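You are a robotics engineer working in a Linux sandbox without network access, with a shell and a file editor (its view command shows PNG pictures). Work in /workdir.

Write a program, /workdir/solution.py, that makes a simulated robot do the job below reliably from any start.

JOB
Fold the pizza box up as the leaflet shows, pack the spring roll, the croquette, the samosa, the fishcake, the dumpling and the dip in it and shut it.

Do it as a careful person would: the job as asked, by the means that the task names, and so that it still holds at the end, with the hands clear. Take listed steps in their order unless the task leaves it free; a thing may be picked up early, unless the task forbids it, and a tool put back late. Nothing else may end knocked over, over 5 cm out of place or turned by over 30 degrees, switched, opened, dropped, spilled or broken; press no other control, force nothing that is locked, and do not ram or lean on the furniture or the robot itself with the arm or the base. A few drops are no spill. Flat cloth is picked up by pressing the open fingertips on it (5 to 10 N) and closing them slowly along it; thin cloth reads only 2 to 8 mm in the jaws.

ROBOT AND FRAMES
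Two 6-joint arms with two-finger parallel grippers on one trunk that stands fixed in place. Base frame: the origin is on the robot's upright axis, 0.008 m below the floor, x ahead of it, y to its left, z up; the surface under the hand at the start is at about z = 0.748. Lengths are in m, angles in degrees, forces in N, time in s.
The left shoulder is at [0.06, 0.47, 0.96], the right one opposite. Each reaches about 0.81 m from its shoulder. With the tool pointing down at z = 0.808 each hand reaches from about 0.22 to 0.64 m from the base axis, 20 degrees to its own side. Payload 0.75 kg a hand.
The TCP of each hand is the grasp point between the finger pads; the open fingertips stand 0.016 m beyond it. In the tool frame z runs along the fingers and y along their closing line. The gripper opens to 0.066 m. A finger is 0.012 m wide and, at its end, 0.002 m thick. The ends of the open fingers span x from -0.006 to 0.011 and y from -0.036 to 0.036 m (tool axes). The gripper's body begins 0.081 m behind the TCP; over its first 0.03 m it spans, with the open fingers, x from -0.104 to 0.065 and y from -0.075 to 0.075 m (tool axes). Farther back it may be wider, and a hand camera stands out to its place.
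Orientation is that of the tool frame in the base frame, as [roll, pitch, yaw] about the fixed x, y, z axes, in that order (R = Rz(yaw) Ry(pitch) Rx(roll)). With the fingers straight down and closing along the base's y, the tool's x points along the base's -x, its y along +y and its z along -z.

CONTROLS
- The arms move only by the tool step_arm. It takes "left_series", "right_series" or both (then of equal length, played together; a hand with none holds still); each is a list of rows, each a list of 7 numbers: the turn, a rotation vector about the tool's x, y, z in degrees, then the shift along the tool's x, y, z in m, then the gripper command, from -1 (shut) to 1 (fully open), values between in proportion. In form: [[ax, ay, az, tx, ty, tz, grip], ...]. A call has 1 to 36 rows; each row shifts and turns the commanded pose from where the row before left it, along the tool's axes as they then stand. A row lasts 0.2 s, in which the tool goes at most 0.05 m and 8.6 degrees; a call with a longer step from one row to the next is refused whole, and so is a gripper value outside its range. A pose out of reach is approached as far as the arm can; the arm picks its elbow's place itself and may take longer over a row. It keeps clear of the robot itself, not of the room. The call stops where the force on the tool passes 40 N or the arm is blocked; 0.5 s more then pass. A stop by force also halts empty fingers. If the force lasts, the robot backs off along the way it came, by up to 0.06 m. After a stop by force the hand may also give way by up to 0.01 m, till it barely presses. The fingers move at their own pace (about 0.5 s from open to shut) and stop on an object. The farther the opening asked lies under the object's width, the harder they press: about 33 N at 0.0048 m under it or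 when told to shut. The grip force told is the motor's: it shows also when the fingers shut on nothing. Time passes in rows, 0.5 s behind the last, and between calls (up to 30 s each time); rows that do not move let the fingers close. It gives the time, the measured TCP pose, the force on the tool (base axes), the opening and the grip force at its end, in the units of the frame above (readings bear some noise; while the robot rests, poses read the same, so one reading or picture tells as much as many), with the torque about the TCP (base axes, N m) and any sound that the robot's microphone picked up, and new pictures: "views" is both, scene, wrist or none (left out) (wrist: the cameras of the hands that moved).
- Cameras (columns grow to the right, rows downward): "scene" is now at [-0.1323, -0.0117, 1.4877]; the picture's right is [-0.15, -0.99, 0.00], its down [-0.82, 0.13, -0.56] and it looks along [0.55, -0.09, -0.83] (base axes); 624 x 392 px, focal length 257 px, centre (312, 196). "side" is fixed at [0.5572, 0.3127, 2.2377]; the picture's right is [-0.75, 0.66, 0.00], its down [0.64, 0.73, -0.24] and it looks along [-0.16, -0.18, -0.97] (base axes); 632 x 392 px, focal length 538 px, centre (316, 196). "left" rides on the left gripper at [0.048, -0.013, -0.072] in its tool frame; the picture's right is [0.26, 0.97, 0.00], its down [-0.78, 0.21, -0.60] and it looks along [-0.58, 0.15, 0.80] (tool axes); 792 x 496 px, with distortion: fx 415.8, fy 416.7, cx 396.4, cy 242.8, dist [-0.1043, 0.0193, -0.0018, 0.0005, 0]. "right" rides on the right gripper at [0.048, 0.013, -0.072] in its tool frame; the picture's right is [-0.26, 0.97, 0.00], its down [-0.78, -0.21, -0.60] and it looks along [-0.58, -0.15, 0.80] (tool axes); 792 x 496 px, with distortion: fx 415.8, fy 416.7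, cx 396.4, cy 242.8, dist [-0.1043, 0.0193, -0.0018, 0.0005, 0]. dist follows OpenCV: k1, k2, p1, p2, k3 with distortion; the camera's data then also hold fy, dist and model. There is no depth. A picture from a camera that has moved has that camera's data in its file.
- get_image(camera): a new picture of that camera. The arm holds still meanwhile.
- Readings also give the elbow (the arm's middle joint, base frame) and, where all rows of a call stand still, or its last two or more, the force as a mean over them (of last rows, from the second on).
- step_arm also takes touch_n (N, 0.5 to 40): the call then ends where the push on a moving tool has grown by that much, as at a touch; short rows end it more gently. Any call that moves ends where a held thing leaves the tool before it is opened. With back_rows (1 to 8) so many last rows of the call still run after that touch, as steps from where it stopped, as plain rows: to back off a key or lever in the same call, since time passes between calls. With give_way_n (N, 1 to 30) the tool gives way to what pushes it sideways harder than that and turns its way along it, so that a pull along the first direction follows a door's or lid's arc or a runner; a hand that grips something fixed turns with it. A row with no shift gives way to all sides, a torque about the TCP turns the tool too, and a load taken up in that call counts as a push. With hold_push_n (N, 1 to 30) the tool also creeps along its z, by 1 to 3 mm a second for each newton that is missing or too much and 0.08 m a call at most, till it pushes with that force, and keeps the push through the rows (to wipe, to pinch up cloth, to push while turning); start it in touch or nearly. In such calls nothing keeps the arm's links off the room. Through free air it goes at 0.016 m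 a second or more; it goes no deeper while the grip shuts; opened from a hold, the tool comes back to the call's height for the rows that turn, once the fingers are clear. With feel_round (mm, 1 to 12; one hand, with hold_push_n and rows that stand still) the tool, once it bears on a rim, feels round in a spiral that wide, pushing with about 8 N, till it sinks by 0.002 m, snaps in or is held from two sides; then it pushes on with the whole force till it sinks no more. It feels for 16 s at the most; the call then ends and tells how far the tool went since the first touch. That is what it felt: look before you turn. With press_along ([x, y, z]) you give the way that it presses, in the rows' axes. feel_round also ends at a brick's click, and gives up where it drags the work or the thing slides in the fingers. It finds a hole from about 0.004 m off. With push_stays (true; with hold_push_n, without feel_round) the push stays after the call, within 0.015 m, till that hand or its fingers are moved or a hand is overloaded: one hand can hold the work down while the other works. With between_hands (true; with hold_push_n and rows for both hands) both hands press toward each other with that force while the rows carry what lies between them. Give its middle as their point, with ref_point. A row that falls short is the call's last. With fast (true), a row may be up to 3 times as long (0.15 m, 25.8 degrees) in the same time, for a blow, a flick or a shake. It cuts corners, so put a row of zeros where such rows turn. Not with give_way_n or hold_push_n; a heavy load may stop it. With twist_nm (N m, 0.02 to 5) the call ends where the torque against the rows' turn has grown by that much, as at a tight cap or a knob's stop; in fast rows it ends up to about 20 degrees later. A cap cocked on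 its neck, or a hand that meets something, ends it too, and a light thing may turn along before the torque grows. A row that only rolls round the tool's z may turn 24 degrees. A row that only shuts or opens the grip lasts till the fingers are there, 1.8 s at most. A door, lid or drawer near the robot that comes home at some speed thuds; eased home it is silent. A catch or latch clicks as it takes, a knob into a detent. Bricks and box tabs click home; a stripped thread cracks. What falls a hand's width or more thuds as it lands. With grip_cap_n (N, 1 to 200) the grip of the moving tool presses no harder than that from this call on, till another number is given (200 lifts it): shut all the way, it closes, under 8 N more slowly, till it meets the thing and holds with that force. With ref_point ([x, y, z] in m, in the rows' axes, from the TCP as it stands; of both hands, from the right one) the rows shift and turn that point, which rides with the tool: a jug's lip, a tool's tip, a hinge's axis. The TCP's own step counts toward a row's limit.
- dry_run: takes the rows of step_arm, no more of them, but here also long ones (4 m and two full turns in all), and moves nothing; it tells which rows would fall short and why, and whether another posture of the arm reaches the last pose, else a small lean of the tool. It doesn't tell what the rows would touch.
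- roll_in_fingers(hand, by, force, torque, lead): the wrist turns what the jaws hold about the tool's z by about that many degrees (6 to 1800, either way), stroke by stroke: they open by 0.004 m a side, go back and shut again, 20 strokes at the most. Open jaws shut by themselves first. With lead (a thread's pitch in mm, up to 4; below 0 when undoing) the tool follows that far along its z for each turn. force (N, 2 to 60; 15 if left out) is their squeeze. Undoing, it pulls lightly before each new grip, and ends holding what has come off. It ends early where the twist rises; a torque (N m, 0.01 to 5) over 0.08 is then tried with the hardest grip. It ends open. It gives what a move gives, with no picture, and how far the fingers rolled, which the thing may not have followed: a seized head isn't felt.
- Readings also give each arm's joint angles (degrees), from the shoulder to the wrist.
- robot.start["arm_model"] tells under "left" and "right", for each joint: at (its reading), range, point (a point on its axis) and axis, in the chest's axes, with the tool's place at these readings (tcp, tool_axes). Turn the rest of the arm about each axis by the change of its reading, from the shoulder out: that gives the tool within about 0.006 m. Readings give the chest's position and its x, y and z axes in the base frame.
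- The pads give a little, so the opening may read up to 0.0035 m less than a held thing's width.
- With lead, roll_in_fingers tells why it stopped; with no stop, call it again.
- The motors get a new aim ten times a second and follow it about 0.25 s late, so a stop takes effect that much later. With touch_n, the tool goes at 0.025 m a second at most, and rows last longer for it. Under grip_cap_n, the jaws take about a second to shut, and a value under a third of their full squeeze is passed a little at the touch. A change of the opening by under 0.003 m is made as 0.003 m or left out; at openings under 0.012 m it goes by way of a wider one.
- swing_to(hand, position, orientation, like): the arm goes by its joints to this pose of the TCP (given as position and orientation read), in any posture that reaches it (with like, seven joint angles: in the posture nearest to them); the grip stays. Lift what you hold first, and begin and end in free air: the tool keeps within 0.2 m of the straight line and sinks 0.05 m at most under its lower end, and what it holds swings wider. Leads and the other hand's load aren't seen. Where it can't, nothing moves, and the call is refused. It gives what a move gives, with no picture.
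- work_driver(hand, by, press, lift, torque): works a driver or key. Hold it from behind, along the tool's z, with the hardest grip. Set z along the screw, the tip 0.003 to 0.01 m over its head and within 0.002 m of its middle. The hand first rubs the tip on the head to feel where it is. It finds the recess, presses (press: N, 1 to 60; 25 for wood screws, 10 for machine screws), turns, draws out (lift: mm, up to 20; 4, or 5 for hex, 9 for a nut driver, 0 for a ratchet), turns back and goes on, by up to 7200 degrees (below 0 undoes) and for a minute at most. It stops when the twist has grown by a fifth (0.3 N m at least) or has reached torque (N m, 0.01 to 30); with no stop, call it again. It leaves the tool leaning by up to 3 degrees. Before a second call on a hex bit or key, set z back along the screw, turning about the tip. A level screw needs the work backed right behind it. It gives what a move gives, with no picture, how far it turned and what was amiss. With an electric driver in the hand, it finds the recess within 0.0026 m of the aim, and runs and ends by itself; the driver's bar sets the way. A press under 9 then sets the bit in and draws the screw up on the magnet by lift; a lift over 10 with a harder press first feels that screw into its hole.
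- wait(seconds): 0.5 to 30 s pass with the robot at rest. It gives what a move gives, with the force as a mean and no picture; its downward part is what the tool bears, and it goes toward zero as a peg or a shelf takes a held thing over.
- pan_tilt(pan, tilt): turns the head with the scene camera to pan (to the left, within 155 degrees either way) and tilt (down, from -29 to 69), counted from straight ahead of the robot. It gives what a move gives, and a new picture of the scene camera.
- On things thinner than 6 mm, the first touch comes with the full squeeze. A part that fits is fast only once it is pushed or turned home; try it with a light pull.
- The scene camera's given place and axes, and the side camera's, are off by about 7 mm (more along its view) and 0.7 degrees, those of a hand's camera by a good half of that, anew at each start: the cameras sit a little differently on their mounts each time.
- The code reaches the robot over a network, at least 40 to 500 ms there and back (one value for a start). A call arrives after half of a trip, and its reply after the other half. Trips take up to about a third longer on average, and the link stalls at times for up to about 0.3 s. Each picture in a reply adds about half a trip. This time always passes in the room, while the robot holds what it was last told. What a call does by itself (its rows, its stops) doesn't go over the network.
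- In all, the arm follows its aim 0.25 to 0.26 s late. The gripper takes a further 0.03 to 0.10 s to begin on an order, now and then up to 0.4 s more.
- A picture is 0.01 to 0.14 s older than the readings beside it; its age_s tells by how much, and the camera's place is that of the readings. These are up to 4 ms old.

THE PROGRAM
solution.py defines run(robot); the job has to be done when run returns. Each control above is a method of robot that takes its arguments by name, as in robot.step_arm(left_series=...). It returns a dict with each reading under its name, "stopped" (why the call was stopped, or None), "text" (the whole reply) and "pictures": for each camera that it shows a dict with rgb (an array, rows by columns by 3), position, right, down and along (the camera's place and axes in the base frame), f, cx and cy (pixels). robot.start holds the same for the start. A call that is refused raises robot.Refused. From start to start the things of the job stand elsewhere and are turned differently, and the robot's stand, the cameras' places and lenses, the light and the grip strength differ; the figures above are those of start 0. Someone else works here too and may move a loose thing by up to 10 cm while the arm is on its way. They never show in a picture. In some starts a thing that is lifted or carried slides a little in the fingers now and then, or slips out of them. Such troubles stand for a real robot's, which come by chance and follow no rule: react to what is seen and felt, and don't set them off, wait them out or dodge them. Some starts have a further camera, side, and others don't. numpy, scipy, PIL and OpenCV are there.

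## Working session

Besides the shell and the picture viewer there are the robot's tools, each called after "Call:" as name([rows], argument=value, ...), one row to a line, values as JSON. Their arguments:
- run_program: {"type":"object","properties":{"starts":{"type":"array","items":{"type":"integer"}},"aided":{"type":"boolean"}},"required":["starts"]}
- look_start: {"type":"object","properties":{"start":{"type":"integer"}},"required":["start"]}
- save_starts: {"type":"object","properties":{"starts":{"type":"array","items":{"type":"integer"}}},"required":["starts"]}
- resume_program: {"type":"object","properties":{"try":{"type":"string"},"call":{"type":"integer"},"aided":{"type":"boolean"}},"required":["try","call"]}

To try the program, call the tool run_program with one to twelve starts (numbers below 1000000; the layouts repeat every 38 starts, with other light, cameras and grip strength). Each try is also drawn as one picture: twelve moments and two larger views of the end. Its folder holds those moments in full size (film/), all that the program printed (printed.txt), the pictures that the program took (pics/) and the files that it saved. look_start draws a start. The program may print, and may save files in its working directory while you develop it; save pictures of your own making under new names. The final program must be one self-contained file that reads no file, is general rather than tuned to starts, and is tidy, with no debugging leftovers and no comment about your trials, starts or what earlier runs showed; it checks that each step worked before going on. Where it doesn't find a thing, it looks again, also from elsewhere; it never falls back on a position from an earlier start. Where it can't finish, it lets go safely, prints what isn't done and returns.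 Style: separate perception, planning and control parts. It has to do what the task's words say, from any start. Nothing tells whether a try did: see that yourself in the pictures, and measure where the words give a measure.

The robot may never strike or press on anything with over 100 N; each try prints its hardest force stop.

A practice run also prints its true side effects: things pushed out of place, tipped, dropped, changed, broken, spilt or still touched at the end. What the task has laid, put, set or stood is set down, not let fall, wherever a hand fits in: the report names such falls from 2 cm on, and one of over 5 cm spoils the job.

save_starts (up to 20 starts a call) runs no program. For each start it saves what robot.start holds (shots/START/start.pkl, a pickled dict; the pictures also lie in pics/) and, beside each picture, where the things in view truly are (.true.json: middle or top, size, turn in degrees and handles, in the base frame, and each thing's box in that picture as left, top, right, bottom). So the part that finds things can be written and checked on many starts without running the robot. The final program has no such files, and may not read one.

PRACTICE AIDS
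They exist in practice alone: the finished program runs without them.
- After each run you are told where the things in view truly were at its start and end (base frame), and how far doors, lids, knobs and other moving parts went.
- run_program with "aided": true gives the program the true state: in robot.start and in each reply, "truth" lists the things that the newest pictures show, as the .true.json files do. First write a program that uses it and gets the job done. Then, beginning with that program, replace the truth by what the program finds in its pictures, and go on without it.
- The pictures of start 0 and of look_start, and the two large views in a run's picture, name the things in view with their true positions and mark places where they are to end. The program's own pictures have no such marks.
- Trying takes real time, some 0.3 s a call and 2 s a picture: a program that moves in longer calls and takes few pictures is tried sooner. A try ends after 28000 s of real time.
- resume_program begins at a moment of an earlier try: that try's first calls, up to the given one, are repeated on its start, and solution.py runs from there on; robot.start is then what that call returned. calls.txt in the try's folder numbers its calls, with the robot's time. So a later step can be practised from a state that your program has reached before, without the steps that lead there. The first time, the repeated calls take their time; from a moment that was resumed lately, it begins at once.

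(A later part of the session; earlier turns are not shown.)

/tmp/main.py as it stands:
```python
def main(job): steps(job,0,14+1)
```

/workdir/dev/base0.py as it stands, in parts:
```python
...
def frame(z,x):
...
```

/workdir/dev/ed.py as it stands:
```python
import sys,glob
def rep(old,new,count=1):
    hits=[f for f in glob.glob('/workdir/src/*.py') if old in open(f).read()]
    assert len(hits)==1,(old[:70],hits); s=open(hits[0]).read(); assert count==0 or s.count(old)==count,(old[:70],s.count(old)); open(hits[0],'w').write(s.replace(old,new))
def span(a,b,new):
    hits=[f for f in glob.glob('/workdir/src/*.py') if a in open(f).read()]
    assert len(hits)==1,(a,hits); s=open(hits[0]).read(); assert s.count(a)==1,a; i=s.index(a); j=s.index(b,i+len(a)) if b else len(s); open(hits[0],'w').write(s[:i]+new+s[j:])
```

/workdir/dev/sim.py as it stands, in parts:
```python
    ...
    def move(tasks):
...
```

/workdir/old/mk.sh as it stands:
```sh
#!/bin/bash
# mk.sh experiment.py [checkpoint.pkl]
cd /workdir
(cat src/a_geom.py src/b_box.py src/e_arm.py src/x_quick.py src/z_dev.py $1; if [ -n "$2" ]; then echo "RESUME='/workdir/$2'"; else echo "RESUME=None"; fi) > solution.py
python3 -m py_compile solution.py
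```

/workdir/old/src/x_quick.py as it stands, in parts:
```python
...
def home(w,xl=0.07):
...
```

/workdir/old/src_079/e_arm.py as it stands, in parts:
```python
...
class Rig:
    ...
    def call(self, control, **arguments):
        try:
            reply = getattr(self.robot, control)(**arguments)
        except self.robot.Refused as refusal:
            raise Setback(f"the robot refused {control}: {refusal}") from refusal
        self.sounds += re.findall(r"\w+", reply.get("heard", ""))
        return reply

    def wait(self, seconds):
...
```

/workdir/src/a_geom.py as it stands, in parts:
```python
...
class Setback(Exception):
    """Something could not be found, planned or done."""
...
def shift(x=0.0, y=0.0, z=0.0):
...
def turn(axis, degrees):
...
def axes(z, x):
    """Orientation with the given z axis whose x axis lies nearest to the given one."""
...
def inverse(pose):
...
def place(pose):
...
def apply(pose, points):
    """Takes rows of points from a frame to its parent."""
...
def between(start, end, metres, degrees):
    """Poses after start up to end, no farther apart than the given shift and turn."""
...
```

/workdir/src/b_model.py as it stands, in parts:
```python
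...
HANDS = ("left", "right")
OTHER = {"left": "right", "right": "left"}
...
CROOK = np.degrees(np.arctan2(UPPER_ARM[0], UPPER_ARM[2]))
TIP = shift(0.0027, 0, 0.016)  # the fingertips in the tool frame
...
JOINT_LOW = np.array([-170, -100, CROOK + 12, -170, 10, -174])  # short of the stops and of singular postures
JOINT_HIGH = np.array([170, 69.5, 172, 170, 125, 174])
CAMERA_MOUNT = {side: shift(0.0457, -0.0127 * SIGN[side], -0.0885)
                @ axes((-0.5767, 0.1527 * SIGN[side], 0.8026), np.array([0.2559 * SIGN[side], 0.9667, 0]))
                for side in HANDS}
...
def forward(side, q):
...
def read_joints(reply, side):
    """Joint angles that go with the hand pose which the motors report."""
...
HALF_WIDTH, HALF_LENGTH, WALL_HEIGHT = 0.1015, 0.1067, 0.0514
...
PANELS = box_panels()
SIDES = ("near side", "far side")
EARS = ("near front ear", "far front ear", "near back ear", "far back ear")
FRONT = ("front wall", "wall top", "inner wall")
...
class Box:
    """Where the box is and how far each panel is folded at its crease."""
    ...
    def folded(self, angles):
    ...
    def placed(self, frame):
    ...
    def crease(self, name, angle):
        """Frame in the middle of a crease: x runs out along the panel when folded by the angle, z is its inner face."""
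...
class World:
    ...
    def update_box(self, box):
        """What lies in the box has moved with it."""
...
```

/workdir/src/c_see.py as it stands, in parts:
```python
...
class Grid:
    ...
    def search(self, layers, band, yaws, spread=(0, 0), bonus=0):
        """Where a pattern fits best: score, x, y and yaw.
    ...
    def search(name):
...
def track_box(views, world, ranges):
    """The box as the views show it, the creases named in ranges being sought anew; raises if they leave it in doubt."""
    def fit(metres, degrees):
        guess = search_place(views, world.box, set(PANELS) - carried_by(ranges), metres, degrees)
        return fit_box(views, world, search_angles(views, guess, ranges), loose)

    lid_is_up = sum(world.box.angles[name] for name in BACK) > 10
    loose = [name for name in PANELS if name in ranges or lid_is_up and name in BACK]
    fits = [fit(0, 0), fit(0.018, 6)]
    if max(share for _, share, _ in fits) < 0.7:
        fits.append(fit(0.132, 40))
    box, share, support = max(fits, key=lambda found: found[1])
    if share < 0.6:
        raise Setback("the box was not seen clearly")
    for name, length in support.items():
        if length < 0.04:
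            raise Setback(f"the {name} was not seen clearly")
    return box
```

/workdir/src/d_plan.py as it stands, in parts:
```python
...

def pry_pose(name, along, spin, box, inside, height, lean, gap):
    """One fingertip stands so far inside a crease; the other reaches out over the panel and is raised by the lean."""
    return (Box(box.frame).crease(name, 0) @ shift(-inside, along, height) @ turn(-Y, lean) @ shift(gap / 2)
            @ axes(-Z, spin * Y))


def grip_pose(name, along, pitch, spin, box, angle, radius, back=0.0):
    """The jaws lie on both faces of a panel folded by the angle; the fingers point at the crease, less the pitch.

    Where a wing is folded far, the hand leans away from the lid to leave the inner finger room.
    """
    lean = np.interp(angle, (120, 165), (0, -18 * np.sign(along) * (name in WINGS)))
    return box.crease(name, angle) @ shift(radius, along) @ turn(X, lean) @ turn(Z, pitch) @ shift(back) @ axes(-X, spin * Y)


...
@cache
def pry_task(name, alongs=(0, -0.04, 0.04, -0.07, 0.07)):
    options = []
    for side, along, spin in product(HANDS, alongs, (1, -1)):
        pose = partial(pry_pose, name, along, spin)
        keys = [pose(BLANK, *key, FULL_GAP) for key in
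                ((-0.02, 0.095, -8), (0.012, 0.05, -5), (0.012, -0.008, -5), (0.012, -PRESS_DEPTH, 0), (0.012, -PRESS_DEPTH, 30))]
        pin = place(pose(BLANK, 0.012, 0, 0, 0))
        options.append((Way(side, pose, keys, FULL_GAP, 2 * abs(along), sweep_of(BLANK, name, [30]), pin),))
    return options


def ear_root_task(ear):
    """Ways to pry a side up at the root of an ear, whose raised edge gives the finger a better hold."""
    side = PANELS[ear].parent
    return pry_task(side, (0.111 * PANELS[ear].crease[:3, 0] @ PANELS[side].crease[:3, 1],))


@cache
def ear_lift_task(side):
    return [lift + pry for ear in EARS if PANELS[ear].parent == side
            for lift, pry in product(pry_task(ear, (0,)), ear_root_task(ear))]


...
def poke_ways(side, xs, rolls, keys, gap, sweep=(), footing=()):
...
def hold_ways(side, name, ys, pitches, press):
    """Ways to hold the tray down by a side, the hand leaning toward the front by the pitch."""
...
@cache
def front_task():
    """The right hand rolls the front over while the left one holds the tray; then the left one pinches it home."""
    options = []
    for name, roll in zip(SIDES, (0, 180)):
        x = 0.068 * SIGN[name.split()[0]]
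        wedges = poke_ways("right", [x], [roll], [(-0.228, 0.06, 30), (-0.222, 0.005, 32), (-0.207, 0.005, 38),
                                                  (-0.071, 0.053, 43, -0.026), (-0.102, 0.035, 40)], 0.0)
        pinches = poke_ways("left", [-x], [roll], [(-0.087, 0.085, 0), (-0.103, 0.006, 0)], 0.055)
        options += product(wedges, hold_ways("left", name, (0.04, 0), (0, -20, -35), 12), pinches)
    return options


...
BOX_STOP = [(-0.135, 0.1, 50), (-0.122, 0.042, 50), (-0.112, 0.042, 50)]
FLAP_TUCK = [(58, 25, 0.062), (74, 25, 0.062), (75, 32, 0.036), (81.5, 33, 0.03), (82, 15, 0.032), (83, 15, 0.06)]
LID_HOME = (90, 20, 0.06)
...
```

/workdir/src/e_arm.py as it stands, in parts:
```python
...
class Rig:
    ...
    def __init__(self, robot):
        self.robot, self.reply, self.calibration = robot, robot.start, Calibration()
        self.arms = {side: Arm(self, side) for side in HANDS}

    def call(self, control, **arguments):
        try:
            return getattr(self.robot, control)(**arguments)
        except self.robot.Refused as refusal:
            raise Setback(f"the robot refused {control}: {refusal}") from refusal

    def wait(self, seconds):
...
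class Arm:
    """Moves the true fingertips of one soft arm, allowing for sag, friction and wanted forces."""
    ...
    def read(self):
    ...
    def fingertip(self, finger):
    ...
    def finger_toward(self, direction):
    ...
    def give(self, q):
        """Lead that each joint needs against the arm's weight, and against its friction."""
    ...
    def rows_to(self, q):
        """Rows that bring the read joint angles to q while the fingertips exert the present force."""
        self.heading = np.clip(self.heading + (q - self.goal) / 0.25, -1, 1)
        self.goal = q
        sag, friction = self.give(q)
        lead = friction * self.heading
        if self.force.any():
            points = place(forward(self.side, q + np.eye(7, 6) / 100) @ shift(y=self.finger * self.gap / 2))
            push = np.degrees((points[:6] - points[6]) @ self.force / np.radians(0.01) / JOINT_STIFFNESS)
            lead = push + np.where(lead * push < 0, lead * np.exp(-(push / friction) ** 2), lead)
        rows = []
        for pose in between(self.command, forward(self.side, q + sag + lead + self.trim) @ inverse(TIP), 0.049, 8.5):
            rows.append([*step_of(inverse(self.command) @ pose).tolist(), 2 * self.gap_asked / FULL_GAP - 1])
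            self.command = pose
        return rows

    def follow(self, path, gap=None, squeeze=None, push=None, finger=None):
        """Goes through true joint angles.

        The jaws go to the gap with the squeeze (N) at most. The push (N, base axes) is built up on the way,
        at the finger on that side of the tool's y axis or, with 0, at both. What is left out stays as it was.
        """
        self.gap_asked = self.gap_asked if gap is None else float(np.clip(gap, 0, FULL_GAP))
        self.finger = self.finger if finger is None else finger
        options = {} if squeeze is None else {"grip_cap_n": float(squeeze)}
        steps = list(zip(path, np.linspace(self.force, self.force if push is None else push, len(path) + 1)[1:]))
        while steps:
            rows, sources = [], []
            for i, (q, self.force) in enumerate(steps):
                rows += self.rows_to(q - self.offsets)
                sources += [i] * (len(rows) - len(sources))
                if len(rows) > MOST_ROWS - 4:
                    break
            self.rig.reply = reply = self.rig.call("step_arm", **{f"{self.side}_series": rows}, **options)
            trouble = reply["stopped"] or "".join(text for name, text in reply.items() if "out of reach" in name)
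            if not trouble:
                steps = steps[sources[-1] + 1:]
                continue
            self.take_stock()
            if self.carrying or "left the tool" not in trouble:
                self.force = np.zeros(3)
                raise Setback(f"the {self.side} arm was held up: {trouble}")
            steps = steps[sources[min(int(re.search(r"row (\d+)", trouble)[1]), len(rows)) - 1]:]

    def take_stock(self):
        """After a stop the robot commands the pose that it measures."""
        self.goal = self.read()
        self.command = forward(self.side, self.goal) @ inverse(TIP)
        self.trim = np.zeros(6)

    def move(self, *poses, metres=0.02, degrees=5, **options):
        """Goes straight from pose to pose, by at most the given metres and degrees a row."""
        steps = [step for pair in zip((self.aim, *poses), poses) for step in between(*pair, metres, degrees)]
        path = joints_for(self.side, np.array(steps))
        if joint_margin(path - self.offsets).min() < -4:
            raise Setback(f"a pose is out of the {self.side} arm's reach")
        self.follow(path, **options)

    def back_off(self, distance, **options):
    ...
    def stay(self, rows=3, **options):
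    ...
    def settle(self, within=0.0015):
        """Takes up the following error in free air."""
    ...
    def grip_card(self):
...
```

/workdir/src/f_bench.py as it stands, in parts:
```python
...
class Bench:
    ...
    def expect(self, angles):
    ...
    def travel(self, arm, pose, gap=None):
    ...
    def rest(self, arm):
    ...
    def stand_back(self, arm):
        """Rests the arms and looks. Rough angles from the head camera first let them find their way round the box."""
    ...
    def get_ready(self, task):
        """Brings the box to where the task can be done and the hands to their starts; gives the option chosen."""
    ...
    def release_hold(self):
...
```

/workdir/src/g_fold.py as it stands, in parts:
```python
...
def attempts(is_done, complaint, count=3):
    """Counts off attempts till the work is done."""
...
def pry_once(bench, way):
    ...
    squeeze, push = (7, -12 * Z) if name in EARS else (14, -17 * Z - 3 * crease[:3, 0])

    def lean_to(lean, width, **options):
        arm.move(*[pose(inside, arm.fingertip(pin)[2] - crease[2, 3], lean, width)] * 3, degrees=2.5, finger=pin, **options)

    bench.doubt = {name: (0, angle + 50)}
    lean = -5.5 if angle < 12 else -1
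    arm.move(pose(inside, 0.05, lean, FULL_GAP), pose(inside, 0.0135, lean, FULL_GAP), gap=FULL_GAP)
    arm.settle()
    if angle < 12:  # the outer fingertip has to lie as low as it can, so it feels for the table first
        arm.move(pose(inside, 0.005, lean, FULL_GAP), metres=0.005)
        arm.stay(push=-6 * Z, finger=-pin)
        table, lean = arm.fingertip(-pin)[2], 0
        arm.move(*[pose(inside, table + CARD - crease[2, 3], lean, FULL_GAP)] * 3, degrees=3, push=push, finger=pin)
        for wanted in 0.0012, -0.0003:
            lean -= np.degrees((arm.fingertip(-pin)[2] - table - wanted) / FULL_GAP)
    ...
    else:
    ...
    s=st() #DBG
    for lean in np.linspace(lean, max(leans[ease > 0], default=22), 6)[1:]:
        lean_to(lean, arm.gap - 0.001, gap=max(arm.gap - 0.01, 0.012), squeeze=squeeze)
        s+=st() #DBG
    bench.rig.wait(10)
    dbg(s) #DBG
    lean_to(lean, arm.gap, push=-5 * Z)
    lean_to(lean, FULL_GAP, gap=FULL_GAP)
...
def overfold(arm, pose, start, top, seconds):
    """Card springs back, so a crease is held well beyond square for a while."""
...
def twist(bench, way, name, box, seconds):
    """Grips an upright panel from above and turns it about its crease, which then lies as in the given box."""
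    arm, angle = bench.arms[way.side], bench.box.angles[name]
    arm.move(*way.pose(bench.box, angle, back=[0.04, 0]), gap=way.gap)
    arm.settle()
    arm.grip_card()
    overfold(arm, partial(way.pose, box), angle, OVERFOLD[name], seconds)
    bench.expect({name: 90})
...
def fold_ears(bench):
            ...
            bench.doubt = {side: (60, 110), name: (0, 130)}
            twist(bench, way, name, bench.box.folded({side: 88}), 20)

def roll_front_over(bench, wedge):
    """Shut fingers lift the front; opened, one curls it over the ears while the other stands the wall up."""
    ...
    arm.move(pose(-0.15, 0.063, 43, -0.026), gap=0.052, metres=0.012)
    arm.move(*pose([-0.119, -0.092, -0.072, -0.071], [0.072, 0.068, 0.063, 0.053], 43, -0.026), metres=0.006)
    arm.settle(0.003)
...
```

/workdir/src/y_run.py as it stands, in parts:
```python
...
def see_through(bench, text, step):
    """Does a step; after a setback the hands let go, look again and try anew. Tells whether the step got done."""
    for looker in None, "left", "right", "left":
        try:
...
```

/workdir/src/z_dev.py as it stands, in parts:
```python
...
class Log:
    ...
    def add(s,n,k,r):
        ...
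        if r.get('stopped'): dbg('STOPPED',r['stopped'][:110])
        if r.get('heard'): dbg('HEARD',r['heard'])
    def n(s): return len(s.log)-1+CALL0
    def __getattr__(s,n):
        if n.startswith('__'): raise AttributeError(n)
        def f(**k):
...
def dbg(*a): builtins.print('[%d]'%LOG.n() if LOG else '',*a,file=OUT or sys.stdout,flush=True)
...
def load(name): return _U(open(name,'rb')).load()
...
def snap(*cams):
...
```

```bash
cd /workdir && python3 -c "
import pickle;s=pickle.load(open('shots/0/start.pkl','rb'));print([(j['at'],j['range']) for j in s['arm_model']['left']['joints']] if 'joints' in s['arm_model']['left'] else s['arm_model']['left'])
exec(open('dev/lib.py').read()); print(read_joints(s,'left'),CROOK)"; cat > /tmp/e.py <<'EOF'
exec(open('/workdir/dev/ed.py').read())
# arm
span('''            trouble = reply["stopped"] or''','''    def move(self, *poses''','''            trouble = reply["stopped"]
            if not trouble:
                steps = steps[sources[-1] + 1:]
                continue
            self.take_stock()
            if self.carrying or "left the tool" not in trouble:
                self.force = np.zeros(3)
                raise Setback(f"the {self.side} arm was {trouble}")
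            steps = steps[sources[min(int(re.search(r"row (\\d+)", trouble)[1]), len(rows)) - 1]:]

    def take_stock(self):
        """At a stop the robot commands the pose that it measures, from which the shoulder then sags."""
        self.goal = self.read()
        self.command = forward(self.side, self.goal + self.give(self.goal)[0] * (0, 0.68, 0, 0, 0, 0)) @ inverse(TIP)
        self.trim = np.zeros(6)

''')
rep('''        rows = []
        for pose in between(self.command, forward(self.side, q + sag + lead + self.trim) @ inverse(TIP), 0.049, 8.5):''','''        rows, ahead = [], np.minimum(q + sag + lead + self.trim, JOINT_STOPS)
        for pose in between(self.command, forward(self.side, ahead) @ inverse(TIP), 0.049, 8.5):''')
rep('''JOINT_HIGH = np.array([170, 69.5, 172, 170, 125, 174])
''','''JOINT_HIGH = np.array([170, 69.5, 172, 170, 125, 174])
JOINT_STOPS = np.array([179, 71.5, 179, 179, 128, 179])
''')
rep('''        self.arms = {side: Arm(self, side) for side in HANDS}
''','''        self.arms = {side: Arm(self, side) for side in HANDS}
        self.clicks = 0
''')
rep('''            return getattr(self.robot, control)(**arguments)
        except self.robot.Refused as refusal:
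            raise Setback(f"the robot refused {control}: {refusal}") from refusal
''','''            reply = getattr(self.robot, control)(**arguments)
        except self.robot.Refused as refusal:
            raise Setback(f"the robot refused {control}: {refusal}") from refusal
        self.clicks += reply.get("heard", "").count("click")
        return reply
''')
# pry
span('''def pry_pose(''','''def grip_pose(''','''def pry_pose(name, along, skew, spin, box, inside, height, lean, gap):
    """One fingertip stands so far inside a crease; the other reaches out over the panel and is raised by the lean."""
    return (Box(box.frame).crease(name, 0) @ shift(-inside, along, height) @ turn(-Y, lean) @ turn(Z, skew) @ shift(gap / 2)
            @ axes(-Z, spin * Y))


''')
rep('''def pry_task(name, alongs=(0, -0.04, 0.04, -0.07, 0.07)):''','''def pry_task(name, alongs=(0, -0.04, 0.04, -0.07, 0.07), skew=0):''')
rep('''partial(pry_pose, name, along, spin)''','''partial(pry_pose, name, along, skew, spin)''')
span('''    """Ways to pry a side up at the root of an ear''','''@cache
def ear_lift_task''','''    """Ways to pry a side up at the root of an ear, whose raised edge gives the finger a better hold.

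    The hand stands askew, so that its other finger keeps out of the slit beside the ear.
    """
    side = PANELS[ear].parent
    end = PANELS[ear].crease[:3, 0] @ PANELS[side].crease[:3, 1]
    return pry_task(side, (0.1 * end,), 9 * end)


''')
rep('''gap=max(arm.gap - 0.01, 0.012), squeeze=squeeze)''','''gap=max(arm.gap - 0.01, inside + 0.014), squeeze=squeeze)''')
rep('''    dbg(s) #DBG
''','''    dbg(s); snap(arm.side) #DBG
''')
# ears
span('''    arm.move(*way.pose(bench.box, angle, back=[0.04, 0]), gap=way.gap)
    arm.settle()
    arm.grip_card()
    overfold(''','''    arm.settle()''','''    aside = shift(*place(way.pose(bench.box, angle)) - place(way.pose(box, angle)))
    arm.move(*aside @ way.pose(box, angle, back=[0.04, 0]), gap=way.gap)
''') if 0 else rep('''    arm.move(*way.pose(bench.box, angle, back=[0.04, 0]), gap=way.gap)
''','''    aside = shift(*place(way.pose(bench.box, angle)) - place(way.pose(box, angle)))
    arm.move(*aside @ way.pose(box, angle, back=[0.04, 0]), gap=way.gap)
''')
rep('''twist(bench, way, name, bench.box.folded({side: 88}), 20)''','''twist(bench, way, name, bench.box.folded({side: 90}), 20)''')
# front
rep('''        options += product(wedges, hold_ways("left", name, (0.04, 0), (0, -20, -35), 12), pinches)''','''        presses = poke_ways("left", (0, -0.04, 0.04), (90, 270), [(WALL_TOP_EDGE, 0.085, 0), (WALL_TOP_EDGE, 0.03, 0)], 0.0)
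        options += product(wedges, hold_ways("left", name, (0.04, 0), (0, -20, -35), 12), pinches, presses)''')
rep('''@cache
def front_task():
    """The right hand rolls the front over while the left one holds the tray; then the left one pinches it home."""''','''WALL_TOP_EDGE = -0.1003  # y of the crease above the inner wall


@cache
def front_task():
    """The right hand rolls the front over while the left one holds the tray; then the left one pinches and presses it home."""''')
span('''    arm.move(*pose([-0.119, -0.092, -0.072, -0.071]''',None,'''    arm.move(*pose([-0.119, -0.092, -0.071, -0.069], [0.072, 0.068, 0.061, 0.049], 43, -0.026), metres=0.006)
    snap('right') #DBG


def pinch_front(bench, pinch):
    """The hand pinches the inner wall ever lower against the front wall, and so also feels where that stands."""
    arm, helper, box = bench.arms[pinch.side], bench.arms[OTHER[pinch.side]], bench.box

    def astride(gap, z):
        return pinch.pose(box, gap / 2 - HALF_LENGTH - 0.002, z, 0)

    bench.travel(arm, astride(0.043, 0.085), pinch.gap)
    arm.settle()
    arm.move(astride(0.043, 0.052), metres=0.008)
    for gap, z in (0.043, 0.05), (0.04, 0.036), (0.035, 0.025), (0.031, 0.014), (0.029, 0.007), (0.022, 0.007):
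        arm.move(*[astride(gap, z)] * 3, gap=gap, squeeze=200 if z < 0.01 else 15, push=-5 * Z * (z > 0.02), finger=0)
        snap('left') #DBG
    helper.back_off(0.09)
    bench.expect(dict.fromkeys(FRONT, 90))
    arm.move(*[astride(0.011, 0.007)] * 6, gap=0)
    snap('left') #DBG
    bench.rest(helper)
    snap('left') #DBG
    _, face, _ = apply(inverse(box.frame), arm.fingertip(arm.finger_toward(-box.frame[:3, 1])))[0]
    bench.world.update_box(bench.box.placed(box.frame @ shift(y=face + HALF_LENGTH + 0.001)))
    arm.stay(gap=0.03)
    arm.back_off(0.08, metres=0.012)


def press_tabs_in(bench, way):
    arm, pose = bench.arms[way.side], partial(way.pose, bench.box, lean=0)
    bench.travel(arm, bench.box.frame @ way.keys[0], 0)
    snap('left') #DBG
    for aside, newtons in (0, 22), (0.003, 26), (-0.003, 26):
        arm.move(pose(WALL_TOP_EDGE + aside, 0.061))
        arm.settle()
        arm.move(pose(WALL_TOP_EDGE + aside, 0.054), metres=0.004)
        arm.press(-12 * Z)
        arm.stay(5, push=-newtons * Z)
        snap('left') #DBG
        arm.stay(4, push=0)
        arm.move(pose(WALL_TOP_EDGE + aside, 0.085))
        if bench.rig.clicks:
            return


def fold_front(bench):
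    """The front is locked once its tabs have been heard to click."""
    for _ in attempts(lambda: bench.rig.clicks, "the tabs of the front wall do not click in"):
        wedge, _, pinch, press = bench.get_ready(front_task())
        bench.doubt = dict.fromkeys(FRONT, (0, 90))
        roll_front_over(bench, wedge)
        bench.expect({"front wall": 88, "wall top": 65, "inner wall": 55})
        bench.release_hold()
        pinch_front(bench, pinch)
        press_tabs_in(bench, press)
        if not bench.rig.clicks:
            bench.stand_back(bench.arms[press.side])
    bench.expect(dict.fromkeys(SIDES + EARS[:2] + FRONT, 90))
    bench.doubt = {}


''')
rep('''    for name, length in support.items():
        if length < 0.04:''','''    for name in set(ranges) - set(FRONT[1:]):
        if support[name] < 0.04:''')
rep('''(81.5, 33, 0.03), (82, 15, 0.032), (83, 15, 0.06)]''','''(83.5, 33, 0.03), (84, 15, 0.032), (84.5, 15, 0.06)]''')
rep('''    for looker in None, "left", "right", "left":''','''    for looker in None, *HANDS, *HANDS, "left":''')
rep('''        if r.get('heard'): dbg('HEARD',r['heard'])
''','''        if r.get('heard'): dbg('HEARD',r['heard'])
        for a in r:
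            if 'leant' in a or 'out of reach' in a: dbg('NOTE',a,r[a])
''')
EOF
python3 /tmp/e.py && OMP_NUM_THREADS=1 timeout 500 python3 dev/sim.py > /tmp/sim2.txt 2>&1; grep -E "FAIL|SLIDE|Error|[A-Za-z]-?[01] ?[A-Za-z\[].*\{" /tmp/sim2.txt; wc -l /tmp/sim2.txt
```

```text
{'at': [54.63, 30.25, 0.0, 52.42, 0.04, 98.8, 54.29], 'range': [[-175.0, 175.0], [-104.0, 70.0], [0.0, 0.0], [2.0, 178.0], [-175.0, 175.0], [-105.0, 126.0], [-175.0, 175.0]], 'point': [[0.06, 0.47, -0.0481], [0.06, 0.47, 0.0], [0.06, 0.47, 0.0], [0.1773, 0.3048, 0.2292], [0.2921, 0.1431, 0.2547], [0.3495, 0.0622, 0.2674], [0.3479, 0.0643, 0.1627]], 'axis': [[0.0, 0.0, -1.0], [0.8154, 0.5789, 0.0], [0.0, 0.0, 0.0], [0.8154, 0.5789, 0.0], [-0.5741, 0.8087, -0.1276], [0.8155, 0.5788, -0.0007], [0.0154, -0.0205, 0.9997]], 'slides': [False, False, False, False, False, False, False], 'tcp': [0.3465, 0.0663, 0.0678], 'tool_axes': [[-0.9999, 0.0051, 0.0147], [0.0054, 0.9998, 0.0204], [-0.0146, 0.0205, -0.9997]]}
[-54.669  30.191  52.503   0.05   98.747 -54.354] 11.2180829542503
4: fFon2N1oe [34,2,-16] eeeRLwwf{r15r15r15r0r0r0}C 2s
17: f1Fo [43,19,0] nNoe [38,20,0] eeeRLwwf [34,7,0] {r15r21r33r15r15r0}C 7s
20:  SLIDE[30,29,-13] fFo [43,32,0] nNo [40,27,-8] eeee [36,30,-4] R [39,22,0] Lwwf [35,19,-8] {l0l28l25r0>l0r0>l0r25}C 15s
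21: f SLIDE[36,11,-10] Fo [43,19,0] nNoe [36,19,0] eeeRLwwf [34,7,0] {r29r21r33r15r15r0}C 7s
25:  SLIDE[30,25,-7] fFo [41,35,-24] nNoeee [36,21,0] eRLwwf [33,9,-16] {r25r25r25r15r0r0}C 7s
27: fFo [38,31,16] nN1o [35,25,0] eeeeR2 [39,24,8] Lwwf [36,12,-8] {r33r15~l0r15~l0r25r15r15}C 10s
37: fF1o [44,31,-8] nNo [38,29,-8] eeeeR [39,22,0] Lwwf [38,15,0] {r21>l0l21r0>l0l15l25l15}C 9s
38 /tmp/sim2.txt
```

```bash
cd /workdir && ls && wc -l src/*.py && cat st.sh mk.sh && grep -n "JOINT_STOPS" -r src
```

```text
__pycache__
calls.py
dev
mk.sh
mont.py
old
out.sh
pics
runs
seg.sh
shots
solution.py
src
st.sh
start0
summ.py
   168 src/a_geom.py
   250 src/b_model.py
   523 src/c_see.py
   509 src/d_plan.py
   102 src/d_zfood.py
   191 src/e_arm.py
   226 src/f_bench.py
   198 src/g_fold.py
    76 src/h_lid.py
   117 src/i_food.py
    94 src/j_shut.py
    37 src/y_run.py
    96 src/z_dev.py
  2587 total
#!/bin/bash
# st.sh first last [run_start]
cd /workdir; echo "def main(job): steps(job,$1,$2+1)" > /tmp/main.py
if [ -n "$3" ]; then d=runs/${3%_*}_start${3#*_}; ./mk.sh /tmp/main.py $d/ck_$(($1-1)).pkl; grep "CK $(($1-1))" $d/out.txt; else ./mk.sh /tmp/main.py; fi
#!/bin/bash
# mk.sh main.py [checkpoint.pkl]
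cd /workdir
(cat src/[a-z]_*.py $1; if [ -n "$2" ]; then echo "RESUME='/workdir/$(ls $2)'"; else echo "RESUME=None"; fi) > solution.py
python3 -m py_compile solution.py
src/b_model.py:18:JOINT_STOPS = np.array([179, 71.5, 179, 179, 128, 179])
src/e_arm.py:98:        rows, ahead = [], np.minimum(q + sag + lead + self.trim, JOINT_STOPS)
```

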